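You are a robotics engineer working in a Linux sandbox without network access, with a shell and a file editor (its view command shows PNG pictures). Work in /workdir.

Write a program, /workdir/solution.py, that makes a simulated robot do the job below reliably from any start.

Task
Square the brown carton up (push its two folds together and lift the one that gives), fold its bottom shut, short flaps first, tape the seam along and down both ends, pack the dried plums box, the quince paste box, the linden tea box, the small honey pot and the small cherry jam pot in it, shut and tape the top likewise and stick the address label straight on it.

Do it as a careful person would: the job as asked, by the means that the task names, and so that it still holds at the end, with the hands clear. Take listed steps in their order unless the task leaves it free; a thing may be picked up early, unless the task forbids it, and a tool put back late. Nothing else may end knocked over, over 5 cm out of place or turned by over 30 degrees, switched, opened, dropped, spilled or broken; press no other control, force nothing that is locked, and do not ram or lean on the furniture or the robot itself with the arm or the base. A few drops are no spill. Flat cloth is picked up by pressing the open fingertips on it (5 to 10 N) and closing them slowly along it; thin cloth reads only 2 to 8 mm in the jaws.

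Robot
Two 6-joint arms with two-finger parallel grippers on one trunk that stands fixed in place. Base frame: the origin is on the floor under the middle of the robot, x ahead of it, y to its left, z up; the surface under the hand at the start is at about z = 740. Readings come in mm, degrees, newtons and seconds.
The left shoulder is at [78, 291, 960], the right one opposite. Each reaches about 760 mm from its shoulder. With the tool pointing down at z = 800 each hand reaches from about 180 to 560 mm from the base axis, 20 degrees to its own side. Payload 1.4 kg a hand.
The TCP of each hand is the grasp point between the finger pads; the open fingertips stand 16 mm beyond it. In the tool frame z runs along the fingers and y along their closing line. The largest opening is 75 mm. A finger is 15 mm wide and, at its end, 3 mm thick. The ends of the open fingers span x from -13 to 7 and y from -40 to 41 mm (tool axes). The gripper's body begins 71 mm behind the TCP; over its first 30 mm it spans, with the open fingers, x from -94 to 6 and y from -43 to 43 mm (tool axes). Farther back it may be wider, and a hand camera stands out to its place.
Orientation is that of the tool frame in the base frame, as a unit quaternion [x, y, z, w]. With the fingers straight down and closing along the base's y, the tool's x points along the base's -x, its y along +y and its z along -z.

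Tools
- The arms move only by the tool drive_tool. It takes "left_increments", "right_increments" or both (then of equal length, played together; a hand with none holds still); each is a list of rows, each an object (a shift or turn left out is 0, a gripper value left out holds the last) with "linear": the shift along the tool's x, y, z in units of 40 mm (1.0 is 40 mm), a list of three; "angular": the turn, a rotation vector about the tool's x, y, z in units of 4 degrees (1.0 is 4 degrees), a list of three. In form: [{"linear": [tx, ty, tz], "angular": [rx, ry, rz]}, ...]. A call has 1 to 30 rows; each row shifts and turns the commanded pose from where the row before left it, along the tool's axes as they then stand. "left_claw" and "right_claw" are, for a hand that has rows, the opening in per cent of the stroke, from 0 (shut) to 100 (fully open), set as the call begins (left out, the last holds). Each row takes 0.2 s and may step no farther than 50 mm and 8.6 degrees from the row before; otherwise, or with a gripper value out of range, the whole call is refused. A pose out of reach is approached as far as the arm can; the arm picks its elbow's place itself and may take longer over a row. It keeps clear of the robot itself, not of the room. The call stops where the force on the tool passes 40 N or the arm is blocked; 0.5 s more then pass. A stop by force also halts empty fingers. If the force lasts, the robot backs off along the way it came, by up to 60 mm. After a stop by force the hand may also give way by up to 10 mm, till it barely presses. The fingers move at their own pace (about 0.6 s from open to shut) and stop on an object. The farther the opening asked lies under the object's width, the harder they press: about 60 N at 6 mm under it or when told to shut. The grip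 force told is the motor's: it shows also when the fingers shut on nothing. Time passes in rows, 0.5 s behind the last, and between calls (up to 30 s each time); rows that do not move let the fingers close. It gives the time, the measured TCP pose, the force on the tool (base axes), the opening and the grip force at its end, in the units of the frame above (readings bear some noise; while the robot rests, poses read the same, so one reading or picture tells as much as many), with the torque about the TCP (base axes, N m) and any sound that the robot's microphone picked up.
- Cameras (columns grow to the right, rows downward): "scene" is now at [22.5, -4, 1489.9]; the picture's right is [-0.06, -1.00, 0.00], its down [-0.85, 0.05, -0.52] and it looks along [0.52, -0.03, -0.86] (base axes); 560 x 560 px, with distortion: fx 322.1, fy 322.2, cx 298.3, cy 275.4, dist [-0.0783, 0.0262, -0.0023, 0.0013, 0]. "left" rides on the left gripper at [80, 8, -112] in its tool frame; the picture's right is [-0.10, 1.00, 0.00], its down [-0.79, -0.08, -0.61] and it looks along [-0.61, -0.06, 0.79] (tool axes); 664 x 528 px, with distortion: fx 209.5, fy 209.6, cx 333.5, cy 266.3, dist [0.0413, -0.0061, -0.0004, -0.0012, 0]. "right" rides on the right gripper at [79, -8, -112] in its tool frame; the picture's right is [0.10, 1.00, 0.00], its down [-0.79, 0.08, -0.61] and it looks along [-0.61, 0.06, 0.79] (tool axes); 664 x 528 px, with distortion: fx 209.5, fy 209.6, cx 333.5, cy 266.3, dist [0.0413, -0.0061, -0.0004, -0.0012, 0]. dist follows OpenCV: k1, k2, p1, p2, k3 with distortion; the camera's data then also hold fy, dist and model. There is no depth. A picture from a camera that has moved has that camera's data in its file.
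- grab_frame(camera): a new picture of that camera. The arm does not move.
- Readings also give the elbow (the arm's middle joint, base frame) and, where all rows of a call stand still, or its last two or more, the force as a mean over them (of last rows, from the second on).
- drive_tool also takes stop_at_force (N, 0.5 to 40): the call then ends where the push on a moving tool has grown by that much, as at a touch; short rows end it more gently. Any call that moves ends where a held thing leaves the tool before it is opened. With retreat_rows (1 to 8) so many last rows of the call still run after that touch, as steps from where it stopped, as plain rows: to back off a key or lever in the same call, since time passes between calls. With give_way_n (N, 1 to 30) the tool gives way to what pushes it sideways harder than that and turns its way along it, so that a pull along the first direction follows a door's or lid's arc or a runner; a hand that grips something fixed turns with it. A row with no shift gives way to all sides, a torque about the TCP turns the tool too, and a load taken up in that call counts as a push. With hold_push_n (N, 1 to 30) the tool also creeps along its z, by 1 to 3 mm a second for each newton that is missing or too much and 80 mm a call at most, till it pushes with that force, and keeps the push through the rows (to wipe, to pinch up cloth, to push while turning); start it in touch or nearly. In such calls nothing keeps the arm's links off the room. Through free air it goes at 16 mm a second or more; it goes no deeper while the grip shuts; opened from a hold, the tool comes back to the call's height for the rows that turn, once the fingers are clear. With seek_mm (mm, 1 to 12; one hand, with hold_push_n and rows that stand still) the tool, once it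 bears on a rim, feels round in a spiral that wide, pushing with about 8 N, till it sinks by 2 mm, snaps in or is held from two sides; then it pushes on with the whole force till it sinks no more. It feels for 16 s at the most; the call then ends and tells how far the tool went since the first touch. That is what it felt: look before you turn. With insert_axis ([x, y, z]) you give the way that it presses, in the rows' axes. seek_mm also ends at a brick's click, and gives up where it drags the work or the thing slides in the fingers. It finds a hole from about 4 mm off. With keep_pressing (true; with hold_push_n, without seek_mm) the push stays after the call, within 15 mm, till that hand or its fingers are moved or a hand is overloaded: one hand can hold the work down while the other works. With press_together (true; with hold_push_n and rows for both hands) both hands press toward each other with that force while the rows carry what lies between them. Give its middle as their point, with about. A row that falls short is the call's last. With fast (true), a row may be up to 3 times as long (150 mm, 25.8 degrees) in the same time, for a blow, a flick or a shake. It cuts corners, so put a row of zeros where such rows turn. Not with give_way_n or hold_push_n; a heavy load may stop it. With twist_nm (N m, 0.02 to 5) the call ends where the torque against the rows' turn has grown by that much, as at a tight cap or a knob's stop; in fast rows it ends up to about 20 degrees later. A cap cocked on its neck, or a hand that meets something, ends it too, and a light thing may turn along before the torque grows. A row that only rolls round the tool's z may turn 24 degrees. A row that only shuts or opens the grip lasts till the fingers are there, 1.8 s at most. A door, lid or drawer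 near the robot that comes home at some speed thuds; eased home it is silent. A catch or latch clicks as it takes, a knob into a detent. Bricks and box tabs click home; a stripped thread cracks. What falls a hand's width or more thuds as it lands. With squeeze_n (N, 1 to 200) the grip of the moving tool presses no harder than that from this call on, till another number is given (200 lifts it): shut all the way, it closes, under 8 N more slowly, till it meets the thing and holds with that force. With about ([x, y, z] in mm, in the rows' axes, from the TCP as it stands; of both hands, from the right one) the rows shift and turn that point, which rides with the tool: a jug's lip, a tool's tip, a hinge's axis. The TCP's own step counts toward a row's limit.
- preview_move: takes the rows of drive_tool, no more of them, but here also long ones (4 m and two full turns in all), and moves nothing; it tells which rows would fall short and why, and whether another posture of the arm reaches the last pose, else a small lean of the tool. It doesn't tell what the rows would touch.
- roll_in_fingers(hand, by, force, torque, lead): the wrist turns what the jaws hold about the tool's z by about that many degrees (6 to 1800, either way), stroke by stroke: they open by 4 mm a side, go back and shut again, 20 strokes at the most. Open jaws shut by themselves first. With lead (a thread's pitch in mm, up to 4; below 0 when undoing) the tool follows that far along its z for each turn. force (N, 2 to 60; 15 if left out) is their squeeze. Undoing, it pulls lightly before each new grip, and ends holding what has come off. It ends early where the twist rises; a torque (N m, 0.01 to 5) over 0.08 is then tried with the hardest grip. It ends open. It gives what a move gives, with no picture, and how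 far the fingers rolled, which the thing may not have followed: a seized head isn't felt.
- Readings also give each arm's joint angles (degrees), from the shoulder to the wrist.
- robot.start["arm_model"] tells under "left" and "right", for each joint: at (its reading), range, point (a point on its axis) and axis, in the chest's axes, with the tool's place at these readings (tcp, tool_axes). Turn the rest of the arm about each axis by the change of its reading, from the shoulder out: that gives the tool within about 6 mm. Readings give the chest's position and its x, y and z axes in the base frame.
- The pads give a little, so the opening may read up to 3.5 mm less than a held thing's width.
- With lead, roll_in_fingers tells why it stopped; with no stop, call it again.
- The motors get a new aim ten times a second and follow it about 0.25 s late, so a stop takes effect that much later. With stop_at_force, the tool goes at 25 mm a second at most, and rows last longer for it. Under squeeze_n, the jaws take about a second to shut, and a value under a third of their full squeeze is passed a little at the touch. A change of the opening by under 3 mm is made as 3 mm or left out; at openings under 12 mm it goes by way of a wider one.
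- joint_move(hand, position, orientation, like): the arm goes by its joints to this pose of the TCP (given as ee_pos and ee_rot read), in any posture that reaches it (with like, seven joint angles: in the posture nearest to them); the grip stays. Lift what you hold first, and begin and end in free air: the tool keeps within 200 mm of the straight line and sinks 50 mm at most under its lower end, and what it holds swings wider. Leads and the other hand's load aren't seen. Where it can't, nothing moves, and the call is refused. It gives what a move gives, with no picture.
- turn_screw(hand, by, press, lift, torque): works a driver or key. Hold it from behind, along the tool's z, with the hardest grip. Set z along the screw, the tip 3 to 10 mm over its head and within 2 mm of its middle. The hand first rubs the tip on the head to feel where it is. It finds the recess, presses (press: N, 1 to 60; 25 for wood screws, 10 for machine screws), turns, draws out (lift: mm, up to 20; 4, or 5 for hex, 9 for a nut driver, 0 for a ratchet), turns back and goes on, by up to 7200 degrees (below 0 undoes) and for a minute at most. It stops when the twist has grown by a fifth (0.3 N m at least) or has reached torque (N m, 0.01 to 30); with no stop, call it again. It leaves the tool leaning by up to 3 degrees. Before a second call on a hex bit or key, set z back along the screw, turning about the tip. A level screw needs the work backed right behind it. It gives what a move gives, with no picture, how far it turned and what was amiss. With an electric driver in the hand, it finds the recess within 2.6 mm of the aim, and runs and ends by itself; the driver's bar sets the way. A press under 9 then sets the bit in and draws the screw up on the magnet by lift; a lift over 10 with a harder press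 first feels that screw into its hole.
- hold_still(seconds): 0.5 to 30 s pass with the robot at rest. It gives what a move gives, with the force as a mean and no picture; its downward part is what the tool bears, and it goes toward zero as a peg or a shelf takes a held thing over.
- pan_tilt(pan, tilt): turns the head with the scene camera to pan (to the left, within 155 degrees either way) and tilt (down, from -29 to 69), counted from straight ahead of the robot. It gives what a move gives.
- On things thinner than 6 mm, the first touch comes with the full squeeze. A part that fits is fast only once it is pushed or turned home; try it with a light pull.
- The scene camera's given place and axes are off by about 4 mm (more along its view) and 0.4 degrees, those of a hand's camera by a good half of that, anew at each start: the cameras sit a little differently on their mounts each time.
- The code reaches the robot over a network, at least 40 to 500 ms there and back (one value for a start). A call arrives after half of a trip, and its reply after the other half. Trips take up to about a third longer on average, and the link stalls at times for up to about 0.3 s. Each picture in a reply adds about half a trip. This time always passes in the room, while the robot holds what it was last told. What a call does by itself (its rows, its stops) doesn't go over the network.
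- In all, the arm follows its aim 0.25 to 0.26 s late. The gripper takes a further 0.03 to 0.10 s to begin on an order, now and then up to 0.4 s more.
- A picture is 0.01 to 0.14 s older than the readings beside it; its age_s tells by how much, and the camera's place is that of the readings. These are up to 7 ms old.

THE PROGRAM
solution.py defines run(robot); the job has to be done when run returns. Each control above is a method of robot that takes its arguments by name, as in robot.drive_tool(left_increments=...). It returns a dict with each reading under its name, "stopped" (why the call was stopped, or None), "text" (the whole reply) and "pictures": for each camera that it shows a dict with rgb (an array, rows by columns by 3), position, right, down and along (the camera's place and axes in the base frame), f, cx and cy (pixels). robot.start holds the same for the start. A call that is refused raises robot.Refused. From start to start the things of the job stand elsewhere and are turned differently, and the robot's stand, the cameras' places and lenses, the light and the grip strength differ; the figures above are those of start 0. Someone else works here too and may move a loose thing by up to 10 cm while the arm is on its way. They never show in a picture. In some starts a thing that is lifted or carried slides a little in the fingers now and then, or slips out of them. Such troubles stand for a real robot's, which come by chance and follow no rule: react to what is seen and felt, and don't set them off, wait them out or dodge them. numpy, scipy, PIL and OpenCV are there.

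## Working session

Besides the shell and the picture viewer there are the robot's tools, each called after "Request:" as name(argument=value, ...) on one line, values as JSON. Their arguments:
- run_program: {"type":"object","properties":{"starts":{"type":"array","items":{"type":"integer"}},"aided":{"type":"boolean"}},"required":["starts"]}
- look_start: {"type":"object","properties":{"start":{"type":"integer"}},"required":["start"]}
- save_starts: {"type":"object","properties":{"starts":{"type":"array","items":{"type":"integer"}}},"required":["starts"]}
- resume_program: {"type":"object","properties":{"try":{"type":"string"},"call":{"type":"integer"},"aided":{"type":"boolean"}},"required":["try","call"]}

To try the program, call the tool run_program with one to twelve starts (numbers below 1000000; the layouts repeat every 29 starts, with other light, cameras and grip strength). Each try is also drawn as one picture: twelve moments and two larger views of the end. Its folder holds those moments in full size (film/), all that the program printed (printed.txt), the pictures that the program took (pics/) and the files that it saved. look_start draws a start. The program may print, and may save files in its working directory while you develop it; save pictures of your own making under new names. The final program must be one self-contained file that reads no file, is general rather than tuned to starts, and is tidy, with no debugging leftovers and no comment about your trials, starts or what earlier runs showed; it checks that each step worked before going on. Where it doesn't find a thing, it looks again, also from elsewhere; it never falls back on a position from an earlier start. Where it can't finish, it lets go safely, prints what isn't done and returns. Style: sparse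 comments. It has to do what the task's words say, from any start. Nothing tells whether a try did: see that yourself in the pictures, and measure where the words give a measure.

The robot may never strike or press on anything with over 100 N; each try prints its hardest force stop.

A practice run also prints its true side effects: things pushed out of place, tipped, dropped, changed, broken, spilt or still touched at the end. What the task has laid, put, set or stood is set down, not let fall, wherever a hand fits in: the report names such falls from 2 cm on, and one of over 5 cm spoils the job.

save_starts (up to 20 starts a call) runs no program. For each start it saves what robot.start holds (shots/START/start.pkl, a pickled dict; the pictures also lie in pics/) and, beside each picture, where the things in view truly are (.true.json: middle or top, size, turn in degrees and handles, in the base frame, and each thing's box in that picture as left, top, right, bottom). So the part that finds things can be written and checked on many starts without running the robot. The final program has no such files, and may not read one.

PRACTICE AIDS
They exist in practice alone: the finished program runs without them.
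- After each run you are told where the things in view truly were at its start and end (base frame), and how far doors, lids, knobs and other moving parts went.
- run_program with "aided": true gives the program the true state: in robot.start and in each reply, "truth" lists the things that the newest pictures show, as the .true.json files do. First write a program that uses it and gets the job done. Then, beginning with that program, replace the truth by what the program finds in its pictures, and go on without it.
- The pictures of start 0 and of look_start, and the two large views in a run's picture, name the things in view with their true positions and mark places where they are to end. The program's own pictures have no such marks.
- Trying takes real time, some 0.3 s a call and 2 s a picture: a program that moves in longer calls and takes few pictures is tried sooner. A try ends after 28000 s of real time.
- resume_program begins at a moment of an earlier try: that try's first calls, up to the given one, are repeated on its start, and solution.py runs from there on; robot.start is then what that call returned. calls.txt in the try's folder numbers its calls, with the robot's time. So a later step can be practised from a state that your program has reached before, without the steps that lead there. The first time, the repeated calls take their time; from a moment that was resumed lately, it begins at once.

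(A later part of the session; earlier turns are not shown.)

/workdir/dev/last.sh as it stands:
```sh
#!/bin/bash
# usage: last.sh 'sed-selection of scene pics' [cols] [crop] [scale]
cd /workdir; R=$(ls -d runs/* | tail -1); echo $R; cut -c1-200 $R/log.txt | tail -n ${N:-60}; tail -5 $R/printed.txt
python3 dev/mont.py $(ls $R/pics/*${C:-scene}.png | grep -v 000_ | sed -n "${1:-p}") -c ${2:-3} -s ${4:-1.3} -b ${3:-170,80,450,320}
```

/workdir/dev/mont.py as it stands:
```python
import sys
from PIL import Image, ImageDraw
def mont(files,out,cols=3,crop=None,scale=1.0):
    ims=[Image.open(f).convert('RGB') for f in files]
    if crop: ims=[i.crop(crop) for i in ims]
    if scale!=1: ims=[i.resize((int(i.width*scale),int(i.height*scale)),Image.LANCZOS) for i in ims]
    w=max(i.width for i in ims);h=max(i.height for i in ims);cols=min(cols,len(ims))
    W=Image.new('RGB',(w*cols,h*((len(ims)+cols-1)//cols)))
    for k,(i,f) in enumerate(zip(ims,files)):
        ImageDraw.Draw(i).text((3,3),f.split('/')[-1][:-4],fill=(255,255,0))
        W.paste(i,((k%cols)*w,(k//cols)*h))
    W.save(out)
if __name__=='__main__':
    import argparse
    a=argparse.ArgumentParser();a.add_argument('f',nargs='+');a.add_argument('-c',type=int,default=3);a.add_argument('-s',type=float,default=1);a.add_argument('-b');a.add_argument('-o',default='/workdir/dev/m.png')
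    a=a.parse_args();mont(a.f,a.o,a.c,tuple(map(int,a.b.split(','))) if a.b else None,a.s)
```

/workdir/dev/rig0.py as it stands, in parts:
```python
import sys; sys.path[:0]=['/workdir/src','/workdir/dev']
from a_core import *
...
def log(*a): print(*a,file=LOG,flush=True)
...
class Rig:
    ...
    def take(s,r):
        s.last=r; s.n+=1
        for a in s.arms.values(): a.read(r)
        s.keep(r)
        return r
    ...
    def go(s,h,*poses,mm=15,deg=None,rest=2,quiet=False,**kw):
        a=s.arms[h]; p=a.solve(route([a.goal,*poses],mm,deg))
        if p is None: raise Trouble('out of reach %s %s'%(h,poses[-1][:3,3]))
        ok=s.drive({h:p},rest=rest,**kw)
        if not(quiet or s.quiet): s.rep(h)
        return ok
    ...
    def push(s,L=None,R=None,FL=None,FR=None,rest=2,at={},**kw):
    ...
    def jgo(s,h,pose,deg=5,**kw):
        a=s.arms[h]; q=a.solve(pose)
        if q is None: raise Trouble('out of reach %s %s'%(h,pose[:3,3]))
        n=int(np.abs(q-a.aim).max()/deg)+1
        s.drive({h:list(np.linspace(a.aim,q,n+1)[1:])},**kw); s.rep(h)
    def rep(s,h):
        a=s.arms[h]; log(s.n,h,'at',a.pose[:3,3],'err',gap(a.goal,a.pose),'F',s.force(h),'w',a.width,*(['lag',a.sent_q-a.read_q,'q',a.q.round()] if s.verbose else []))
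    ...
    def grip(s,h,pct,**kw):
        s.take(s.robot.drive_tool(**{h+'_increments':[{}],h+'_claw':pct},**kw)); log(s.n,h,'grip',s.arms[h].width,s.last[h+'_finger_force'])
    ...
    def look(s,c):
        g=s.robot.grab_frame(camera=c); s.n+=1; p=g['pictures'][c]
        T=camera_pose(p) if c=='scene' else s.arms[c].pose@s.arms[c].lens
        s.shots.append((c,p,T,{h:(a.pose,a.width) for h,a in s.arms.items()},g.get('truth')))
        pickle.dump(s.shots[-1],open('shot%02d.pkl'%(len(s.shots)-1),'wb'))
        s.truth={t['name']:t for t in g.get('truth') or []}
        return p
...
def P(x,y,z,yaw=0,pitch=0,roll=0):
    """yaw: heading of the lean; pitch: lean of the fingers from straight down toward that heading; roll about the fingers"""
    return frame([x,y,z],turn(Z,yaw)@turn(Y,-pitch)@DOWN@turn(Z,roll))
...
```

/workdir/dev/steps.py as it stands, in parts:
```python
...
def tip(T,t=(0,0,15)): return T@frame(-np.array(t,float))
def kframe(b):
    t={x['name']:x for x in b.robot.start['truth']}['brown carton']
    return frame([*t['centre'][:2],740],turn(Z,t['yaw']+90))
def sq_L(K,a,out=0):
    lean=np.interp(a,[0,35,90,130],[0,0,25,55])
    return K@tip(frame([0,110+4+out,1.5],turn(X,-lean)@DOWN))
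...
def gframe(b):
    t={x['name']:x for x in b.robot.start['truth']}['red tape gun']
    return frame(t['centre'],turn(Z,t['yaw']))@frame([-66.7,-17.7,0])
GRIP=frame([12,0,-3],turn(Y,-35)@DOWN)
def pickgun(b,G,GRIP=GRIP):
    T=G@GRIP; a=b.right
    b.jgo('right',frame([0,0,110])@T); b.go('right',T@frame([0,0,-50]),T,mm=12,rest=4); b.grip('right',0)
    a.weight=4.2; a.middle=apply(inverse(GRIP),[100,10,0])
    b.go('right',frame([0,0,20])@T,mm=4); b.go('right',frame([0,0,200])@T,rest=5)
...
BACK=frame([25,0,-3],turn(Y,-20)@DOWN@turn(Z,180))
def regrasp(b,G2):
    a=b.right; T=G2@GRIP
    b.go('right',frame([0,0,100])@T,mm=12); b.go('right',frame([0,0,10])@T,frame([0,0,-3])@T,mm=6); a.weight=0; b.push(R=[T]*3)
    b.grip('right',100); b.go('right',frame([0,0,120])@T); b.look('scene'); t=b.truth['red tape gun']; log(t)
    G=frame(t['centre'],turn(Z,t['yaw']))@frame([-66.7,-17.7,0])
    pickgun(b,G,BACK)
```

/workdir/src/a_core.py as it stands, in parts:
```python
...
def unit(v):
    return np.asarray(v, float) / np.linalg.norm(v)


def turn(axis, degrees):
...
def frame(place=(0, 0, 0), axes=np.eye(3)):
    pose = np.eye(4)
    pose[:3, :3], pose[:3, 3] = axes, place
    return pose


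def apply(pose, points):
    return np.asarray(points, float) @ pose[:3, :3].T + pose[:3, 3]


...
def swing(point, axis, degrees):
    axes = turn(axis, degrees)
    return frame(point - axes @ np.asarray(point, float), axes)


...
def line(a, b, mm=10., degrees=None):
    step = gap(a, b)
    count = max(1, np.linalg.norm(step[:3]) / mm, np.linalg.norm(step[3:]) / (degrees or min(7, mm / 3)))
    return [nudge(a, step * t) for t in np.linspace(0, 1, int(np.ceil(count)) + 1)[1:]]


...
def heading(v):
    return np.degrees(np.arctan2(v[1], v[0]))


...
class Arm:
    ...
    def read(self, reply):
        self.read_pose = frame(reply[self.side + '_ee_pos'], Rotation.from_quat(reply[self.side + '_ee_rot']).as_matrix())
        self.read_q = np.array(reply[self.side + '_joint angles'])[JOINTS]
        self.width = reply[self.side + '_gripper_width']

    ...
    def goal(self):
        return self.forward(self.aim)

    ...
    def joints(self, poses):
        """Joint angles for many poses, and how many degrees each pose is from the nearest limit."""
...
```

```bash
cd /workdir && python3 - <<'E'
s=open('dev/steps.py').read()
i=s.index('def sq_L'); j=s.index('ROLLER=')
s=s[:i]+'''def box(b,cams=('scene',)):
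    """true carton frame: origin mid box, x to right wall, y to front wall, z to top"""
    T={}
    for c in cams: b.look(c); T.update(b.truth)
    a=next(t['now'] for n,t in T.items() if n.endswith(('left wall','right wall'))) if any(n.endswith(('left wall','right wall')) for n in T) else 90
    c,s=np.cos(np.radians(a)),np.sin(np.radians(a)); k=146.5+3.5*c
    mid={'front':np.array([0,73.25]),'back':np.array([k*c,73.25-k*s]),'left':np.array([-108.25+k*c/2,73.25-k*s/2]),'right':np.array([108.25+k*c/2,73.25-k*s/2])}
    P_,Q=[],[]
    for n,t in T.items():
        w=n.split()
        if n=='brown carton': P_.append([0,73.25,0]); Q.append(t['centre'])
        elif n=='brown carton inside': P_.append([0,-3,-45]); Q.append(t['top'])
        elif n.endswith('wall'): P_.append([*mid[w[2]],0]); Q.append(t['centre'])
        elif n.endswith('flap'): P_.append([*mid[w[2]],(51 if w[2] in('front','back') else 47)*(1 if w[3]=='top' else -1)]); Q.append(t['pivot'])
    P_,Q=np.array(P_),np.array(Q); R,res=Rotation.align_vectors(Q-Q.mean(0),P_-P_.mean(0)); R=R.as_matrix()
    B=frame(Q.mean(0)-R@P_.mean(0),R)
    log(b.n,'  BOX a=%.1f'%a,B[:3,3],'x',(B[:3,0]*100).round(),'z',(B[:3,2]*100).round(),'res %.1f'%(res/len(Q)**.5),' '.join('%s_%s=%.0f'%(n.split()[2][:2],n.split()[3][0],t['now']) for n,t in sorted(T.items()) if 'flap' in n and abs(t['now'])>1.5))
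    b.a=a; return B
def kfrom(B): return frame([*apply(B,[0,73.25,0])[:2],740],turn(Z,heading(B[:3,0])+90))
def drag(b,h,K,K2,N=6):
    at=lambda K,z=0:K@frame([0,-50,12+15+z],DOWN)
    b.jgo(h,at(K,100)); b.go(h,at(K,8),at(K),mm=12)
    k=h[0].upper(); P_=lambda p,F:b.push(**{k:p,'F'+k:F})
    P_([at(K)]*3,np.outer([.4,.7,1],-Z*N))
    d=unit(K2[:3,3]-K[:3,3]); P_(line(at(K),at(K2),6),-Z*N+d*N*.4); P_([at(K2)]*2,-Z*N*.5); P_(line(at(K2),at(K2,100),15),0)
def sqL(K,a,out=0,z=0): return K@tip(frame([0,113+out,z-2+np.interp(a,[60,115],[0,2])],turn(X,-np.interp(a,[0,60,120],[30,30,58]))@DOWN))
def sqR(K,a,out=0,z=0):
    t=np.radians(a)
    return K@tip(frame([0,-113-150*np.cos(t)-out,150*np.sin(t)-6+z],DOWN))@frame([0,0,15])@swing(np.array([0,0,-np.interp(a,[2,60],[12,8])]),X,np.interp(a,[8,30,110],[-6,-6,22]))@frame([0,0,-15])
def sqF(K,a):
    t=np.radians(a); d=np.array([0,220+150*np.cos(t),-150*np.sin(t)]); F=np.interp(a,[8,17,30,45,60,90],[22,15,8.5,5.5,4.2,3.2])
    return K[:3,:3]@(unit(d)*F-Z*np.interp(a,[20,60],[0,1.2]))
def sqgo(b,K,A,D=-Z*4):
    F=np.array([sqF(K,a) for a in A])
    b.push([sqL(K,a) for a in A],[sqR(K,a) for a in A],D-F*[1,1,0],F)
def square(b,K):
    up=frame([0,0,90]); D=-Z*4; t=np.linspace(0,1,6)[1:]; y=K[:3,1]
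    b.grip('left',0); b.grip('right',0)
    b.jgo('left',up@sqL(K,2,6)); b.jgo('right',up@sqR(K,2,12))
    b.go('left',sqL(K,2,6,15),sqL(K,2,6,2)); b.go('right',sqR(K,2,12,15),sqR(K,2,12,2))
    b.push(L=[sqL(K,2,6)]*3,FL=np.outer([.4,.7,1],D))
    b.push([sqL(K,2,6-6*s) for s in t],[sqR(K,2,12-12*s) for s in t],D,0)
    F=np.outer(np.linspace(0,22,11)[1:],y)
    b.push([sqL(K,2)]*10,[sqR(K,2)]*10,D-F,F)
    sqgo(b,K,np.arange(3,10.1,1)); box(b)
    sqgo(b,K,np.arange(11,30.1,1.5)); box(b)
    sqgo(b,K,np.arange(32,60.1,2)); box(b)
'''+s[j:]
s=s.replace("def regrasp(b,G2):","def park(b,G2,GRIP=GRIP):").replace("""b.go('right',frame([0,0,120])@T); b.look('scene'); t=b.truth['red tape gun']; log(t)
    G=frame(t['centre'],turn(Z,t['yaw']))@frame([-66.7,-17.7,0])
    pickgun(b,G,BACK)""","""b.go('right',frame([0,0,170])@T); b.mem['G']=G2""")
open('dev/steps.py','w').write(s)
E
cat > solution.py <<'E'
import sys; sys.path.insert(0,'/workdir/dev')
from steps import *
def run(robot):
    b=Rig(robot); b.quiet=True
    pickgun(b,gframe(b))
    park(b,frame([335,-430,769],turn(Z,-100)))
    K=kframe(b)
    drag(b,'left',K,frame([-40,-60,0])@K)
    K=kfrom(box(b)); b.mem['K']=K
    square(b,K)
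    a0=60
    for a in (90,105,115):
        sqgo(b,K,np.arange(a0+2,a+.1,2)); box(b); b.rep('right'); a0=a-24
        b.push(R=[sqR(K,x,(a-x)*.3) for x in np.arange(a,a0,-2)],FR=0); box(b)
    b.push(R=line(b.right.goal,frame([0,-60,40])@b.right.goal,10)); box(b)
    robot.hold_still(seconds=20); box(b)
E
cd /tmp; python3 - <<'E'
import sys; sys.path.insert(0,'/workdir/dev')
from steps import *
K=frame([0,0,0])
for a in (2,30,60,110): T=sqR(K,a); print(T[:3,2]*100,apply(T,[0,0,15]))
E
```

```text
[  0.   10.5 -99.5] [   0.  -261.7   -0.7]
[  0.   10.5 -99.5] [   0.  -241.9   69.1]
[  0.   -7.8 -99.7] [   0.  -188.6  123.9]
[  0.  -37.5 -92.7] [  0.  -64.7 135.5]
```

Request:
run_program(starts=[12], aided=true)

```text
start 12: the program crashed; ended at 35 s after 10 calls; force stops 0; side effects: none; picture: runs/020_start12/film.png
truly, at the start (base frame, mm): brown carton middle [440.0, 25.0, 742.0], turned -90.0 degrees; dried plums box middle [327.0, 244.0, 758.0], turned 77.0 degrees; brown carton inside top [395.0, 25.0, 818.0], turned -90.0 degrees; quince paste box middle [357.0, 420.0, 754.0], turned -6.0 degrees; linden tea box middle [530.0, 435.0, 760.0], turned -176.0 degrees; small honey pot middle [483.0, -488.0, 761.0], turned 83.0 degrees; small cherry jam pot middle [563.0, -473.0, 761.0], turned 130.0 degrees; address label middle [550.0, 240.0, 815.0], turned -90.0 degrees; red tape gun middle [456.0, -341.0, 769.0], turned 2.0 degrees; brown carton left bottom flap middle [355.0, 60.0, 748.0], turned to 0.0 degrees (shut 90.0, open 0.0); brown carton front bottom flap middle [351.0, 25.0, 742.0], turned to 0.0 degrees (shut 90.0, open 0.0); brown carton left wall middle [440.0, 60.0, 748.0], turned to 2.0 degrees (shut 90.0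, open 0.0); brown carton right bottom flap middle [355.0, -160.0, 744.0], turned to -0.0 degrees (shut 90.0, open 0.0); brown carton left top flap middle [525.0, 60.0, 748.0], turned to 0.0 degrees (shut 90.0, open 0.0); brown carton back bottom flap middle [351.0, -125.0, 751.0], turned to 0.0 degrees (shut 90.0, open 0.0); label feeder middle [576.0, 240.0, 777.0], turned -90.0 degrees
truly, at the end (base frame, mm): brown carton middle [440.0, 25.0, 742.0], turned -90.0 degrees; dried plums box middle [327.0, 244.0, 758.0], turned 77.0 degrees; brown carton inside top [395.0, 25.0, 818.0], turned -90.0 degrees; quince paste box middle [357.0, 420.0, 754.0], turned -6.0 degrees; linden tea box middle [530.0, 435.0, 760.0], turned -176.0 degrees; small honey pot middle [483.0, -488.0, 761.0], turned 83.0 degrees; small cherry jam pot middle [563.0, -473.0, 761.0], turned 130.0 degrees; address label middle [550.0, 240.0, 815.0], turned -90.0 degrees; red tape gun middle [345.0, -501.0, 769.0], turned -99.0 degrees; brown carton left bottom flap middle [355.0, 60.0, 748.0], turned to 0.0 degrees (shut 90.0, open 0.0); brown carton front bottom flap middle [351.0, 25.0, 742.0], turned to 0.0 degrees (shut 90.0, open 0.0); brown carton left wall middle [440.0, 60.0, 748.0], turned to 2.0 degrees (shut 90.0, open 0.0); brown carton back bottom flap middle [351.0, -125.0, 751.0], turned to 0.0 degrees (shut 90.0, open 0.0); brown carton left top flap middle [525.0, 60.0, 748.0], turned to 0.0 degrees (shut 90.0, open 0.0); label feeder middle [576.0, 240.0, 777.0], turned -90.0 degrees; brown carton back wall middle [440.0, -125.0, 751.0], turned to 178.0 degrees (shut 90.0, open 0.0)
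truly, parts that move: brown carton left bottom flap turns from 90 (shut) to 0 (open) degrees: 0 at the start, 0 to 0 on the way, 0 at the end; brown carton front bottom flap turns from 90 (shut) to 0 (open) degrees: 0 at the start, 0 to 0 on the way, 0 at the end; brown carton left wall turns from 90 (shut) to 0 (open) degrees: 2 at the start, 2 to 2 on the way, 2 at the end; brown carton right bottom flap turns from 90 (shut) to 0 (open) degrees: -0 at the start, -0 to -0 on the way, -0 at the end; brown carton left top flap turns from 90 (shut) to 0 (open) degrees: 0 at the start, 0 to 0 on the way, 0 at the end; brown carton back bottom flap turns from 90 (shut) to 0 (open) degrees: 0 at the start, 0 to 0 on the way, 0 at the end; brown carton right wall turns from 90 (shut) to 0 (open) degrees: 2 at the start, 2 to 2 on the way, 2 at the end; brown carton back wall turns from 90 (shut) to 0 (open) degrees: 178 at the start, 178 to 178 on the way, 178 at the end
Traceback (most recent call last):
  File "solution.py", line 8, in run
    drag(b,'left',K,frame([-40,-60,0])@K)
    ~~~~^^^^^^^^^^^^^^^^^^^^^^^^^^^^^^^^^
  File "/workdir/dev/steps.py", line 27, in drag
    b.jgo(h,at(K,100)); b.go(h,at(K,8),at(K),mm=12)
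    ~~~~~^^^^^^^^^^^^^
  File "/workdir/dev/rig0.py", line 76, in jgo
    if q is None: raise Trouble('out of reach %s %s'%(h,pose[:3,3]))
                  ^^^^^^^^^^^^^^^^^^^^^^^^^^^^^^^^^^^^^^^^^^^^^^^^^^
a_core.Trouble: out of reach left [440. -25. 867.]
```

```bash
cd /workdir && dev/last.sh 'p' 4 190,100,450,330 1.3
```

```text
runs/020_start12
1 right at [ 401.  -361.   874.6] err [-1.  -0.4 -1.5  0.1  0.4 -0.1] F [0.1 0.3 0.6] w 75.1
3 right grip 21.8 59.7
9 right grip 74.8 0.0
    ~~~~~^^^^^^^^^^^^^
  File "/workdir/dev/rig0.py", line 76, in jgo
    if q is None: raise Trouble('out of reach %s %s'%(h,pose[:3,3]))
                  ^^^^^^^^^^^^^^^^^^^^^^^^^^^^^^^^^^^^^^^^^^^^^^^^^^
a_core.Trouble: out of reach left [440. -25. 867.]usage: mont.py [-h] [-c C] [-s S] [-b B] [-o O] f [f ...]
mont.py: error: the following arguments are required: f
```

```bash
cd /workdir && sed -i 's/at=lambda K,z=0:K@frame(\[0,-50,12+15+z\],DOWN)/at=lambda K,z=0:tip(K@frame([0,-50,10+z],turn(Y,-20)@DOWN))/' dev/steps.py && sed -i '/pickgun\|park(/d; s/K=kframe(b)/K=frame([440,25,740])/' solution.py && cd /tmp && python3 - <<'E'
import sys; sys.path.insert(0,'/workdir/dev')
from steps import *
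st=pickle.load(open('/workdir/shots/12/start.pkl','rb')); L=Arm(st,'left'); R=Arm(st,'right')
K=frame([400,-35,740])
for a in (2,30,60,90,115): print(a,L.joints(sqL(K,a)),R.joints(sqR(K,a)))
print(L.joints(tip(K@frame([0,-50,110],turn(Y,-20)@DOWN))))
E
```

```text
2 (array([ 18.9,  46.2, 101.5,  21.7,  61.8,  21.6]), np.float64(57.76584551163637)) (array([ -2.3,  41.2, 103.5,  35.6,  84. ,  -2.3]), np.float64(50.39729101802325))
30 (array([ 18.9,  46.2, 101.5,  21.7,  61.8,  21.6]), np.float64(57.76584551163637)) (array([ 0.6, 32.5, 99.6, 47.9, 84. ,  0.6]), np.float64(38.081665719552404))
60 (array([ 18.9,  46.2, 101.5,  21.7,  61.8,  21.6]), np.float64(57.76584551163637)) (array([13.3, 30.3, 89.4, 61.3, 94.4, 13.3]), np.float64(24.657875968934718))
90 (array([ 14. ,  48.4, 105.6,  12.9,  47.6,  19.2]), np.float64(43.63252103881641)) (array([ 27.1,  40.1,  70.4,  76.6, 103.3,  28. ]), np.float64(9.440797384454925))
115 (array([ 10.7,  52.2, 107.1,   5.5,  35.8,  18.5]), np.float64(31.756368475673497)) (array([ 36.1,  56.6,  46. ,  90.8, 107.6,  38.2]), np.float64(-4.8250901160784565))
(array([ 50.3,  53.2,  53. ,  60.7, 105.3,  48.6]), np.float64(25.251679213424893))
```

Request:
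resume_program(try="020_start12", call=10, aided=true)

```text
start 12: the program crashed; ended at 97 s after 26 calls; force stops 0; side effects: sk parcel right is still touched; sk parcel left is still touched; picture: runs/021_start12/film.png
truly, at the start (base frame, mm): brown carton middle [440.0, 25.0, 742.0], turned -90.0 degrees; dried plums box middle [327.0, 244.0, 758.0], turned 77.0 degrees; brown carton inside top [395.0, 25.0, 818.0], turned -90.0 degrees; quince paste box middle [357.0, 420.0, 754.0], turned -6.0 degrees; linden tea box middle [530.0, 435.0, 760.0], turned -176.0 degrees; small honey pot middle [483.0, -488.0, 761.0], turned 83.0 degrees; small cherry jam pot middle [563.0, -473.0, 761.0], turned 130.0 degrees; address label middle [550.0, 240.0, 815.0], turned -90.0 degrees; red tape gun middle [456.0, -341.0, 769.0], turned 2.0 degrees; brown carton left bottom flap middle [355.0, 60.0, 748.0], turned to 0.0 degrees (shut 90.0, open 0.0); brown carton front bottom flap middle [351.0, 25.0, 742.0], turned to 0.0 degrees (shut 90.0, open 0.0); brown carton left wall middle [440.0, 60.0, 748.0], turned to 2.0 degrees (shut 90.0, open 0.0); brown carton right bottom flap middle [355.0, -160.0, 744.0], turned to -0.0 degrees (shut 90.0, open 0.0); brown carton left top flap middle [525.0, 60.0, 748.0], turned to 0.0 degrees (shut 90.0, open 0.0); brown carton back bottom flap middle [351.0, -125.0, 751.0], turned to 0.0 degrees (shut 90.0, open 0.0); label feeder middle [576.0, 240.0, 777.0], turned -90.0 degrees
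truly, at the end (base frame, mm): brown carton middle [412.0, -24.0, 742.0], turned -93.0 degrees; dried plums box middle [327.0, 244.0, 758.0], turned 77.0 degrees; brown carton inside top [368.0, -22.0, 819.0], turned -93.0 degrees; quince paste box middle [357.0, 420.0, 754.0], turned -6.0 degrees; linden tea box middle [530.0, 435.0, 760.0], turned -176.0 degrees; small honey pot middle [483.0, -488.0, 761.0], turned 83.0 degrees; small cherry jam pot middle [563.0, -473.0, 761.0], turned 130.0 degrees; address label middle [550.0, 240.0, 815.0], turned -90.0 degrees; brown carton left wall middle [416.0, 52.0, 811.0], turned to 62.2 degrees (shut 90.0, open 0.0); brown carton right wall middle [406.0, -171.0, 809.0], turned to 62.2 degrees (shut 90.0, open 0.0); brown carton left top flap middle [501.0, 49.0, 811.0], turned to 0.0 degrees (shut 90.0, open 0.0); brown carton back wall middle [409.0, -94.0, 878.0], turned to 117.8 degrees (shut 90.0, open 0.0); brown carton left bottom flap middle [331.0, 56.0, 811.0], turned to 0.0 degrees (shut 90.0, open 0.0); brown carton right bottom flap middle [321.0, -167.0, 809.0], turned to -0.0 degrees (shut 90.0, open 0.0); brown carton back top flap middle [498.0, -98.0, 878.0], turned to 0.0 degrees (shut 90.0, open 0.0); brown carton back bottom flap middle [320.0, -90.0, 878.0], turned to 0.0 degrees (shut 90.0, open 0.0)
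truly, parts that move: brown carton left bottom flap turns from 90 (shut) to 0 (open) degrees: 0 at the start, 0 to 0 on the way, 0 at the end; brown carton front bottom flap turns from 90 (shut) to 0 (open) degrees: 0 at the start, 0 to 0 on the way, 0 at the end; brown carton left wall turns from 90 (shut) to 0 (open) degrees: 2 at the start, 2 to 90.2 on the way, 62.2 at the end; brown carton right bottom flap turns from 90 (shut) to 0 (open) degrees: -0 at the start, -0 to -0 on the way, -0 at the end; brown carton left top flap turns from 90 (shut) to 0 (open) degrees: 0 at the start, 0 to 0 on the way, 0 at the end; brown carton back bottom flap turns from 90 (shut) to 0 (open) degrees: 0 at the start, 0 to 0 on the way, 0 at the end; brown carton right wall turns from 90 (shut) to 0 (open) degrees: 2 at the start, 2 to 90.2 on the way, 62.2 at the end; brown carton back wall turns from 90 (shut) to 0 (open) degrees: 178 at the start, 89.8 to 178 on the way, 117.8 at the end
Traceback (most recent call last):
  File "solution.py", line 11, in run
    sqgo(b,K,np.arange(a0+2,a+.1,2)); box(b); b.rep('right'); a0=a-24
    ~~~~^^^^^^^^^^^^^^^^^^^^^^^^^^^^
  File "/workdir/dev/steps.py", line 40, in sqgo
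    b.push([sqL(K,a) for a in A],[sqR(K,a) for a in A],D-F*[1,1,0],F)
    ~~~~~~^^^^^^^^^^^^^^^^^^^^^^^^^^^^^^^^^^^^^^^^^^^^^^^^^^^^^^^^^^^
  File "/workdir/dev/rig0.py", line 68, in push
    if ps[h] is None: raise Trouble('out of reach '+h)
                      ^^^^^^^^^^^^^^^^^^^^^^^^^^^^^^^^
a_core.Trouble: out of reach right
```

```bash
cd /workdir && dev/last.sh 'p' 4 190,100,450,330 1.3
```

```text
runs/021_start12
resumed /workdir/runs/020_start12/state.pkl
1 left at [433.9 -24.  864. ] err [-1.   1.1 -0.2  0.2  0.2  0.2] F [ 0.4 -0.3 -0.4] w 75.1
7   BOX a=2.0 [412.9 -30.3 816.9] x [  -3. -100.    0.] z [100.  -3.  -0.] res 2.2 
8 left grip 0.0 40.9
9 right grip 0.0 46.4
10 left at [414.7  98.2 834.6] err [-2.2  2.2 -6.4  0.2  0.9  0.2] F [-0.  -0.5  0.2] w 0.0
11 right at [ 405.2 -305.3  844.1] err [ 1.   0.1 -0.2 -0.3 -0.1 -0. ] F [0.1 0.1 0.1] w 0.0
18   BOX a=8.8 [412.8 -23.2 817.1] x [  -4. -100.   -1.] z [100.  -4.   1.] res 2.4 
20   BOX a=27.5 [412.3 -23.9 817.2] x [  -4. -100.   -0.] z [100.  -4.   1.] res 2.5 
22   BOX a=56.8 [412.5 -25.3 818.4] x [  -4. -100.   -1.] z [100.  -4.   1.] res 2.9 
24   BOX a=90.2 [412.4 -24.5 820.4] x [  -4. -100.   -1.] z [100.  -4.   0.] res 3.5 
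24 right at [ 410.8 -138.7  897.4] err [ 1.4  2.8 -1.3  0.2 -0.4  0. ] F [-0.1  2.  -3.2] w 0.0
26   BOX a=62.2 [412.5 -24.2 818.3] x [  -4. -100.   -0.] z [100.  -4.   0.] res 2.9 
    ~~~~~~^^^^^^^^^^^^^^^^^^^^^^^^^^^^^^^^^^^^^^^^^^^^^^^^^^^^^^^^^^^
  File "/workdir/dev/rig0.py", line 68, in push
    if ps[h] is None: raise Trouble('out of reach '+h)
                      ^^^^^^^^^^^^^^^^^^^^^^^^^^^^^^^^
a_core.Trouble: out of reach right
```

```bash
cd /workdir
tail -3 runs/021_start12/calls.txt; python3 - <<'E'
s=open('/workdir/dev/steps.py').read()
s=s.replace("def sqR(K,a,out=0,z=0):\n    t=np.radians(a)\n    return K@tip(frame([0,-113-150*np.cos(t)-out,150*np.sin(t)-6+z],DOWN))@frame([0,0,15])@swing(np.array([0,0,-np.interp(a,[2,60],[12,8])]),X,np.interp(a,[8,30,110],[-6,-6,22]))@frame([0,0,-15])",
"""def sqR(K,a,out=0,z=0):
    t=np.radians(a); R=turn(X,np.interp(a,[8,30,90],[6,6,-18]))@turn(Y,-np.interp(a,[10,70],[0,20]))@DOWN
    return K@tip(frame([0,-110-150*np.cos(t)-out,150*np.sin(t)+6+z],R),(0,6,15-np.interp(a,[2,60],[12,10])))""")
s=s.replace("np.interp(a,[20,60],[0,1.2])","np.interp(a,[20,60,90],[0,1.2,6])")
open('/workdir/dev/steps.py','w').write(s)
E
cat > solution.py <<'E'
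import sys; sys.path.insert(0,'/workdir/dev')
from steps import *
def run(robot):
    b=Rig(robot); b.quiet=True; K=b.mem['K']
    sqgo(b,K,np.arange(62,90.1,2)); box(b); robot.hold_still(seconds=30)
    b.push(R=[sqR(K,x,(90-x)*.3) for x in np.arange(90,62,-2)],FR=0); box(b)
    sqgo(b,K,np.arange(66,96.1,2)); box(b)
    b.push(L=line(b.left.goal,frame([0,60,60])@b.left.goal,10),FL=0); b.go('left',P(380,200,950,-30,20)); box(b)
    A=np.arange(98,130.1,2); b.push(R=[sqR(K,a) for a in A],FR=[K[:3,:3]@[0,np.interp(a,[90,130],[2,1]),-7] for a in A]); box(b); b.rep('right')
    b.push(R=[sqR(K,x,(130-x)*.3,(130-x)*.2) for x in np.arange(130,86,-2)],FR=0); box(b)
    b.push(R=line(b.right.goal,frame([0,-80,40])@b.right.goal,10)); box(b)
    b.take(robot.hold_still(seconds=20)); box(b)
E
cd /tmp; python3 - <<'E'
import sys; sys.path.insert(0,'/workdir/dev')
from steps import *
st=pickle.load(open('/workdir/shots/12/start.pkl','rb')); L=Arm(st,'left'); R=Arm(st,'right')
K=frame([412,-30,740])
for a in (2,30,60,90,115,130): print(a,R.joints(sqR(K,a)),apply(sqR(K,a),[0,0,15])-K[:3,3])
E
```

```text
34 92.0 s grab_frame
35 95.9 s drive_tool
36 96.3 s grab_frame
2 (array([-2. , 43.2, 99.7, 37.3, 84. , -2. ]), np.float64(48.728241044500805)) [   0.  -264.6   -1.3]
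30 (array([  0.9,  28.9, 104.3,  40. ,  84.1,   1.6]), np.float64(46.01452103269034)) [   1.3 -244.7   69.5]
60 (array([ 15.8,  18.3, 105.6,  41.5, 100. ,  13.6]), np.float64(44.51142401034457)) [   2.9 -192.   127. ]
90 (array([ 31.9,  26.5,  90.5,  54.3, 115.3,  26.8]), np.float64(31.715702981528835)) [   3.4 -118.6  148.9]
115 (array([ 39.1,  36.4,  78.2,  60.1, 116.2,  34.7]), np.float64(25.864843438822447)) [  3.4 -55.2 134.9]
130 (array([ 42.4,  43.2,  71.7,  61.5, 116.4,  38.3]), np.float64(24.503790686727854)) [  3.4 -22.2 113.8]
```

Request:
resume_program(try="021_start12", call=35, aided=true)

```text
start 12: the program ran to its end; ended at 185 s after 18 calls; force stops 0; side effects: none; picture: runs/022_start12/film.png
truly, at the start (base frame, mm): brown carton middle [440.0, 25.0, 742.0], turned -90.0 degrees; dried plums box middle [327.0, 244.0, 758.0], turned 77.0 degrees; brown carton inside top [395.0, 25.0, 818.0], turned -90.0 degrees; quince paste box middle [357.0, 420.0, 754.0], turned -6.0 degrees; linden tea box middle [530.0, 435.0, 760.0], turned -176.0 degrees; small honey pot middle [483.0, -488.0, 761.0], turned 83.0 degrees; small cherry jam pot middle [563.0, -473.0, 761.0], turned 130.0 degrees; address label middle [550.0, 240.0, 815.0], turned -90.0 degrees; red tape gun middle [456.0, -341.0, 769.0], turned 2.0 degrees; brown carton left bottom flap middle [355.0, 60.0, 748.0], turned to 0.0 degrees (shut 90.0, open 0.0); brown carton front bottom flap middle [351.0, 25.0, 742.0], turned to 0.0 degrees (shut 90.0, open 0.0); brown carton left wall middle [440.0, 60.0, 748.0], turned to 2.0 degrees (shut 90.0, open 0.0); brown carton right bottom flap middle [355.0, -160.0, 744.0], turned to -0.0 degrees (shut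 90.0, open 0.0); brown carton left top flap middle [525.0, 60.0, 748.0], turned to 0.0 degrees (shut 90.0, open 0.0); brown carton back bottom flap middle [351.0, -125.0, 751.0], turned to 0.0 degrees (shut 90.0, open 0.0); label feeder middle [576.0, 240.0, 777.0], turned -90.0 degrees
truly, at the end (base frame, mm): brown carton middle [414.0, 3.0, 742.0], turned -93.0 degrees; dried plums box middle [327.0, 244.0, 758.0], turned 77.0 degrees; brown carton inside top [369.0, 6.0, 818.0], turned -93.0 degrees; quince paste box middle [357.0, 420.0, 754.0], turned -6.0 degrees; linden tea box middle [530.0, 435.0, 760.0], turned -176.0 degrees; small honey pot middle [483.0, -488.0, 761.0], turned 83.0 degrees; small cherry jam pot middle [563.0, -473.0, 761.0], turned 130.0 degrees; address label middle [550.0, 240.0, 815.0], turned -90.0 degrees; brown carton back wall middle [407.0, -120.0, 830.0], turned to 145.7 degrees (shut 90.0, open 0.0); brown carton right wall middle [404.0, -170.0, 784.0], turned to 34.3 degrees (shut 90.0, open 0.0); brown carton back top flap middle [495.0, -126.0, 830.0], turned to 0.0 degrees (shut 90.0, open 0.0); brown carton back bottom flap middle [318.0, -115.0, 830.0], turned to 0.0 degrees (shut 90.0, open 0.0); brown carton right top flap middle [488.0, -174.0, 784.0], turned to -0.0 degrees (shut 90.0, open 0.0); brown carton right bottom flap middle [319.0, -165.0, 784.0], turned to -0.0 degrees (shut 90.0, open 0.0); brown carton left bottom flap middle [332.0, 57.0, 788.0], turned to 0.0 degrees (shut 90.0, open 0.0); brown carton left wall middle [417.0, 52.0, 788.0], turned to 34.3 degrees (shut 90.0, open 0.0)
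truly, parts that move: brown carton left bottom flap turns from 90 (shut) to 0 (open) degrees: 0 at the start, 0 to 0 on the way, 0 at the end; brown carton front bottom flap turns from 90 (shut) to 0 (open) degrees: 0 at the start, 0 to 0.1 on the way, 0.1 at the end; brown carton left wall turns from 90 (shut) to 0 (open) degrees: 2 at the start, 2 to 93.8 on the way, 34.3 at the end; brown carton right bottom flap turns from 90 (shut) to 0 (open) degrees: -0 at the start, -0 to -0 on the way, -0 at the end; brown carton left top flap turns from 90 (shut) to 0 (open) degrees: 0 at the start, 0 to 0 on the way, 0 at the end; brown carton back bottom flap turns from 90 (shut) to 0 (open) degrees: 0 at the start, 0 to 0 on the way, 0 at the end; brown carton back wall turns from 90 (shut) to 0 (open) degrees: 178 at the start, 86.2 to 178 on the way, 145.7 at the end; brown carton front top flap turns from 90 (shut) to 0 (open) degrees: 0 at the start, 0 to 0.3 on the way, 0.3 at the end
```

```bash
cd /workdir && dev/last.sh 'p' 4 190,100,450,330 1.3
```

```text
runs/022_start12
resumed /workdir/runs/021_start12/state.pkl
2   BOX a=92.9 [410.5 -24.6 819.6] x [  -6. -100.   -1.] z [100.  -6.   0.] res 3.4 
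4   BOX a=44.8 [412.2 -23.9 817.6] x [  -4. -100.   -0.] z [100.  -4.   0.] res 2.6 
6   BOX a=44.4 [412.2 -24.4 817.9] x [  -4. -100.    0.] z [100.  -4.   0.] res 2.8 
9   BOX a=44.4 [412.3 -24.7 817.4] x [  -4. -100.    0.] z [100.  -4.   0.] res 2.7 
11   BOX a=34.3 [413.7   3.9 817.4] x [  -6. -100.    1.] z [100.  -6.   0.] res 2.3 
11 right at [403.6 -45.3 848.7] err [ -6.9   2.8 -18.5   0.7   2.7  -0.7] F [ 0.1  0.8 -0.4] w 0.0
13   BOX a=34.3 [413.7   3.3 817.1] x [  -6. -100.    0.] z [100.  -6.   0.] res 2.5 
15   BOX a=34.3 [413.4   3.5 818. ] x [  -5. -100.   -0.] z [100.  -5.   1.] res 2.5 
17   BOX a=34.3 [413.4   3.5 818. ] x [  -5. -100.   -0.] z [100.  -5.   1.] res 2.5 
```

```bash
cd /workdir && cat > solution.py <<'E'
import sys; sys.path.insert(0,'/workdir/dev')
from steps import *
def run(robot):
    b=Rig(robot); b.quiet=True; K=b.mem['K']
    sqgo(b,K,np.arange(62,98.1,2)); box(b)
    b.push(L=line(b.left.goal,frame([0,60,60])@b.left.goal,10),FL=0); b.go('left',P(380,200,950,-30,20)); box(b)
    for a0,a1 in((100,116),(118,136)):
        A=np.arange(a0,a1+.1,2); b.push(R=[sqR(K,a) for a in A],FR=[K[:3,:3]@[0,np.interp(a,[90,130],[2,1]),-7] for a in A]); box(b); b.rep('right')
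    for a0,a1 in((136,110),(110,90),(90,70),(70,50)):
        b.push(R=[sqR(K,x,3,3) for x in np.arange(a0,a1-.1,-2)],FR=0); box(b)
    b.push(R=line(b.right.goal,frame([0,-80,40])@b.right.goal,10)); box(b)
    b.take(robot.hold_still(seconds=20)); box(b)
E
```

```text
(no output)
```

Request:
resume_program(try="021_start12", call=35, aided=true)

```text
start 12: the program ran to its end; ended at 158 s after 21 calls; force stops 0; side effects: none; picture: runs/023_start12/film.png
truly, at the start (base frame, mm): brown carton middle [440.0, 25.0, 742.0], turned -90.0 degrees; dried plums box middle [327.0, 244.0, 758.0], turned 77.0 degrees; brown carton inside top [395.0, 25.0, 818.0], turned -90.0 degrees; quince paste box middle [357.0, 420.0, 754.0], turned -6.0 degrees; linden tea box middle [530.0, 435.0, 760.0], turned -176.0 degrees; small honey pot middle [483.0, -488.0, 761.0], turned 83.0 degrees; small cherry jam pot middle [563.0, -473.0, 761.0], turned 130.0 degrees; address label middle [550.0, 240.0, 815.0], turned -90.0 degrees; red tape gun middle [456.0, -341.0, 769.0], turned 2.0 degrees; brown carton left bottom flap middle [355.0, 60.0, 748.0], turned to 0.0 degrees (shut 90.0, open 0.0); brown carton front bottom flap middle [351.0, 25.0, 742.0], turned to 0.0 degrees (shut 90.0, open 0.0); brown carton left wall middle [440.0, 60.0, 748.0], turned to 2.0 degrees (shut 90.0, open 0.0); brown carton right bottom flap middle [355.0, -160.0, 744.0], turned to -0.0 degrees (shut 90.0, open 0.0); brown carton left top flap middle [525.0, 60.0, 748.0], turned to 0.0 degrees (shut 90.0, open 0.0); brown carton back bottom flap middle [351.0, -125.0, 751.0], turned to 0.0 degrees (shut 90.0, open 0.0); label feeder middle [576.0, 240.0,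 777.0], turned -90.0 degrees
truly, at the end (base frame, mm): brown carton middle [416.0, 76.0, 742.0], turned -93.0 degrees; dried plums box middle [327.0, 244.0, 758.0], turned 77.0 degrees; brown carton inside top [371.0, 78.0, 818.0], turned -93.0 degrees; quince paste box middle [357.0, 420.0, 754.0], turned -6.0 degrees; linden tea box middle [530.0, 435.0, 760.0], turned -176.0 degrees; small honey pot middle [483.0, -488.0, 761.0], turned 83.0 degrees; small cherry jam pot middle [563.0, -473.0, 761.0], turned 130.0 degrees; address label middle [550.0, 240.0, 815.0], turned -90.0 degrees; brown carton left bottom flap middle [335.0, 142.0, 800.0], turned to 0.0 degrees (shut 90.0, open 0.0); brown carton left wall middle [419.0, 137.0, 800.0], turned to 47.7 degrees (shut 90.0, open 0.0); brown carton left top flap middle [504.0, 131.0, 800.0], turned to 1.5 degrees (shut 90.0, open 0.0); brown carton front bottom flap middle [327.0, 81.0, 742.0], turned to 0.1 degrees (shut 90.0, open 0.0); brown carton back bottom flap middle [321.0, -19.0, 857.0], turned to 0.0 degrees (shut 90.0, open 0.0); brown carton back wall middle [410.0, -25.0, 857.0], turned to 132.3 degrees (shut 90.0, open 0.0); red tape gun middle [345.0, -501.0, 769.0], turned -99.0 degrees; brown carton right wall middle [406.0, -86.0, 798.0], turned to 47.7 degrees (shut 90.0, open 0.0)
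truly, parts that move: brown carton left bottom flap turns from 90 (shut) to 0 (open) degrees: 0 at the start, 0 to 0 on the way, 0 at the end; brown carton front bottom flap turns from 90 (shut) to 0 (open) degrees: 0 at the start, 0 to 0.1 on the way, 0.1 at the end; brown carton left wall turns from 90 (shut) to 0 (open) degrees: 2 at the start, 2 to 101.6 on the way, 47.7 at the end; brown carton right bottom flap turns from 90 (shut) to 0 (open) degrees: -0 at the start, -0 to -0 on the way, -0 at the end; brown carton left top flap turns from 90 (shut) to 0 (open) degrees: 0 at the start, 0 to 1.5 on the way, 1.5 at the end; brown carton back bottom flap turns from 90 (shut) to 0 (open) degrees: 0 at the start, 0 to 0 on the way, 0 at the end; brown carton right wall turns from 90 (shut) to 0 (open) degrees: 62.2 at the start, 47.7 to 101.6 on the way, 47.7 at the end; brown carton back wall turns from 90 (shut) to 0 (open) degrees: 117.8 at the start, 78.4 to 132.3 on the way, 132.3 at the end
```

```bash
cd /workdir && dev/last.sh 'p' 4 190,100,450,330 1.3
```

```text
runs/023_start12
resumed /workdir/runs/021_start12/state.pkl
2   BOX a=101.6 [410.3 -24.5 820.6] x [  -6. -100.   -1.] z [100.  -6.   1.] res 3.8 
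5   BOX a=98.8 [407.8 -15.9 819.6] x [  -3. -100.   -0.] z [100.  -3.   1.] res 3.7 
7   BOX a=69.7 [415.3  75.3 818.5] x [  -6. -100.   -0.] z [100.  -6.   1.] res 3.2 
7 right at [402.9 -90.9 883.4] err [ -6.7 -12.2  -3.8  -2.8   2.4  -0.3] F [ 0.5  3.4 -5.2] w 0.0
9   BOX a=74.5 [415.3  75.5 818.4] x [  -6. -100.    0.] z [100.  -6.   1.] res 3.2 
9 right at [404.  -77.2 887.5] err [ -6.9 -40.6  30.9  -9.3   2.    1.6] F [  1.4   6.1 -15.4] w 0.0
11   BOX a=66.2 [415.8  75.6 818.4] x [  -6. -100.   -0.] z [100.  -6.   1.] res 3.2 
13   BOX a=47.7 [415.5  75.7 817.8] x [  -6. -100.    0.] z [100.  -6.   1.] res 3.0 
15   BOX a=47.7 [415.5  75.7 817.8] x [  -6. -100.    0.] z [100.  -6.   1.] res 3.0 
17   BOX a=47.7 [415.5  75.7 817.8] x [  -6. -100.    0.] z [100.  -6.   1.] res 3.0 
19   BOX a=47.7 [415.7  76.2 817.4] x [  -6. -100.    0.] z [100.  -6.   1.] res 2.8 
21   BOX a=47.7 [415.7  76.2 817.4] x [  -6. -100.    0.] z [100.  -6.   1.] res 2.8 
```

```bash
cd /workdir && cat >> dev/steps.py <<'E'
def vR(K,a,w=36,back=0):
    t=np.radians(a); lean=np.interp(a,[50,100,175],[40,35,4]); l=np.radians(lean)
    d2=w*np.sin(l)/np.sin(t); d1=w*np.cos(l)+d2*np.cos(t)      # along right wall, along top
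    c=np.array([0,-108-148*np.cos(t),148*np.sin(t)+4]); inner=c+[0,d1,0]
    return K@frame(inner,turn(X,lean)@turn(Y,-15)@DOWN)@frame([0,-w/2,-15-back])
E
cat > solution.py <<'E'
import sys; sys.path.insert(0,'/workdir/dev')
from steps import *
def run(robot):
    b=Rig(robot); b.quiet=True; K=b.mem['K']
    b.push(R=line(b.right.goal,frame([0,-110,10])@b.right.goal,10),FR=0); b.go('right',frame([0,-40,100])@b.right.goal); box(b)
    b.push(L=line(b.left.goal,sqL(K,2,-75),6),FL=-Z*2); K=kfrom(box(b)); b.mem['K']=K; a=b.a
    b.push(L=[sqL(K,2,1)]*3,FL=-Z*5)
    b.grip('right',48); b.go('right',vR(K,a,back=50),vR(K,a,back=5),mm=10); b.look('right')
    A=np.arange(a,104.1,2); F=np.array([K[:3,:3]@[0,3.5,-np.interp(x,[50,100],[2,14])] for x in A])
    b.push([sqL(K,x) for x in A],[vR(K,x) for x in A],-Z*5-F*[1,1,0]*.7,F); box(b); b.rep('right')
    b.push(R=[vR(K,104)]*2,FR=[0,2,-16])
    b.push(L=line(b.left.goal,frame([0,60,60])@b.left.goal,10),FL=0); b.go('left',P(350,230,980,-10,20)); box(b)
    for a0,a1 in((106,126),(128,150),(152,174)):
        A=np.arange(a0,a1+.1,2); b.push(R=[vR(K,a) for a in A],FR=[K[:3,:3]@[0,np.interp(a,[104,130],[1.5,0]),-np.interp(a,[104,140],[15,8])] for a in A]); box(b); b.rep('right')
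    for a0,a1 in((174,130),(130,100),(100,70)):
        b.push(R=[vR(K,x,back=5) for x in np.arange(a0,a1-.1,-2)],FR=0); box(b)
    b.push(R=line(b.right.goal,b.right.goal@frame([0,0,-80]),10)); box(b)
    b.take(robot.hold_still(seconds=20)); box(b)
E
cd /tmp; python3 - <<'E'
import sys; sys.path.insert(0,'/workdir/dev')
from steps import *
st=pickle.load(open('/workdir/shots/12/start.pkl','rb')); L=Arm(st,'left'); R=Arm(st,'right')
K=frame([412,-100,740])
for a in (35,60,90,115,150,174): print(a,R.joints(vR(K,a)),apply(vR(K,a),[[0,18,15],[0,-18,15]]).ravel()-np.r_[K[:3,3],K[:3,3]])
E
```

```text
35 (array([-16.4,  30.7, 110.5,  33.2,  48. ,  -8.8]), np.float64(44.033011596550466)) [   0.  -168.6   88.9    0.  -196.2   65.7]
60 (array([-11.8,  23. , 110.4,  36.9,  49.6,  -2.8]), np.float64(45.619823310874835)) [   0.  -140.9  132.2    0.  -168.9  109.5]
90 (array([ -0.5,  17.1, 112.5,  32.5,  55.2,  10.1]), np.float64(51.24849794680841)) [   0.   -78.9  152.     0.  -108.   130.8]
115 (array([ 11.8,  17.6, 112.1,  27.9,  66.2,  20.4]), np.float64(58.05093194349078)) [  0.  -22.  138.1   0.  -53.5 120.8]
150 (array([ 26.9,  28.7, 105.5,  25.9,  84.5,  29.7]), np.float64(60.092156769936764)) [ 0.  39.6 78.   0.   4.7 69.1]
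174 (array([ 31.9,  39.2, 100.8,  24.9,  94.2,  31.9]), np.float64(61.066948493378845)) [ 0.  48.7 19.5  0.  12.8 16.7]
```

Request:
resume_program(try="021_start12", call=35, aided=true)

```text
start 12: the program crashed; ended at 100 s after 1 calls; force stops 0; side effects: none; picture: runs/024_start12/film.png
truly, at the start (base frame, mm): brown carton middle [440.0, 25.0, 742.0], turned -90.0 degrees; dried plums box middle [327.0, 244.0, 758.0], turned 77.0 degrees; brown carton inside top [395.0, 25.0, 818.0], turned -90.0 degrees; quince paste box middle [357.0, 420.0, 754.0], turned -6.0 degrees; linden tea box middle [530.0, 435.0, 760.0], turned -176.0 degrees; small honey pot middle [483.0, -488.0, 761.0], turned 83.0 degrees; small cherry jam pot middle [563.0, -473.0, 761.0], turned 130.0 degrees; address label middle [550.0, 240.0, 815.0], turned -90.0 degrees; red tape gun middle [456.0, -341.0, 769.0], turned 2.0 degrees; brown carton left bottom flap middle [355.0, 60.0, 748.0], turned to 0.0 degrees (shut 90.0, open 0.0); brown carton front bottom flap middle [351.0, 25.0, 742.0], turned to 0.0 degrees (shut 90.0, open 0.0); brown carton left wall middle [440.0, 60.0, 748.0], turned to 2.0 degrees (shut 90.0, open 0.0); brown carton right bottom flap middle [355.0, -160.0, 744.0], turned to -0.0 degrees (shut 90.0, open 0.0); brown carton left top flap middle [525.0, 60.0, 748.0], turned to 0.0 degrees (shut 90.0, open 0.0); brown carton back bottom flap middle [351.0, -125.0, 751.0], turned to 0.0 degrees (shut 90.0, open 0.0); label feeder middle [576.0, 240.0, 777.0], turned -90.0 degrees
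truly, at the end (base frame, mm): brown carton middle [413.0, -24.0, 742.0], turned -92.0 degrees; dried plums box middle [327.0, 244.0, 758.0], turned 77.0 degrees; brown carton inside top [368.0, -22.0, 818.0], turned -92.0 degrees; quince paste box middle [357.0, 420.0, 754.0], turned -6.0 degrees; small honey pot middle [483.0, -488.0, 761.0], turned 83.0 degrees; small cherry jam pot middle [563.0, -473.0, 761.0], turned 130.0 degrees; brown carton left wall middle [415.0, 26.0, 788.0], turned to 34.9 degrees (shut 90.0, open 0.0); brown carton left top flap middle [500.0, 22.0, 788.0], turned to 0.0 degrees (shut 90.0, open 0.0); brown carton left bottom flap middle [330.0, 29.0, 788.0], turned to 0.0 degrees (shut 90.0, open 0.0); brown carton front bottom flap middle [324.0, -20.0, 742.0], turned to 0.0 degrees (shut 90.0, open 0.0); brown carton right wall middle [405.0, -196.0, 785.0], turned to 34.9 degrees (shut 90.0, open 0.0); brown carton right top flap middle [490.0, -200.0, 785.0], turned to -0.0 degrees (shut 90.0, open 0.0); brown carton back wall middle [407.0, -147.0, 832.0], turned to 145.1 degrees (shut 90.0, open 0.0); brown carton right bottom flap middle [321.0, -193.0, 785.0], turned to -0.0 degrees (shut 90.0, open 0.0); brown carton back top flap middle [496.0, -150.0, 832.0], turned to 0.0 degrees (shut 90.0, open 0.0); brown carton back bottom flap middle [319.0, -143.0, 832.0], turned to 0.0 degrees (shut 90.0, open 0.0)
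truly, parts that move: brown carton left bottom flap turns from 90 (shut) to 0 (open) degrees: 0 at the start, 0 to 0 on the way, 0 at the end; brown carton front bottom flap turns from 90 (shut) to 0 (open) degrees: 0 at the start, 0 to 0 on the way, 0 at the end; brown carton left wall turns from 90 (shut) to 0 (open) degrees: 2 at the start, 2 to 62.2 on the way, 34.9 at the end; brown carton right bottom flap turns from 90 (shut) to 0 (open) degrees: -0 at the start, -0 to -0 on the way, -0 at the end; brown carton left top flap turns from 90 (shut) to 0 (open) degrees: 0 at the start, 0 to 0 on the way, 0 at the end; brown carton back bottom flap turns from 90 (shut) to 0 (open) degrees: 0 at the start, 0 to 0 on the way, 0 at the end; brown carton right wall turns from 90 (shut) to 0 (open) degrees: 62.2 at the start, 34.9 to 62.2 on the way, 34.9 at the end; brown carton back wall turns from 90 (shut) to 0 (open) degrees: 117.8 at the start, 117.8 to 145.1 on the way, 145.1 at the end
Traceback (most recent call last):
  File "solution.py", line 5, in run
    b.push(R=line(b.right.goal,frame([0,-110,10])@b.right.goal,10),FR=0); b.go('right',frame([0,-40,100])@b.right.goal); box(b)
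                                                                          ~~~~^^^^^^^^^^^^^^^^^^^^^^^^^^^^^^^^^^^^^^^^^
  File "/workdir/dev/rig0.py", line 54, in go
    if p is None: raise Trouble('out of reach %s %s'%(h,poses[-1][:3,3]))
                  ^^^^^^^^^^^^^^^^^^^^^^^^^^^^^^^^^^^^^^^^^^^^^^^^^^^^^^^
a_core.Trouble: out of reach right [ 407.4 -355.1  998. ]
```

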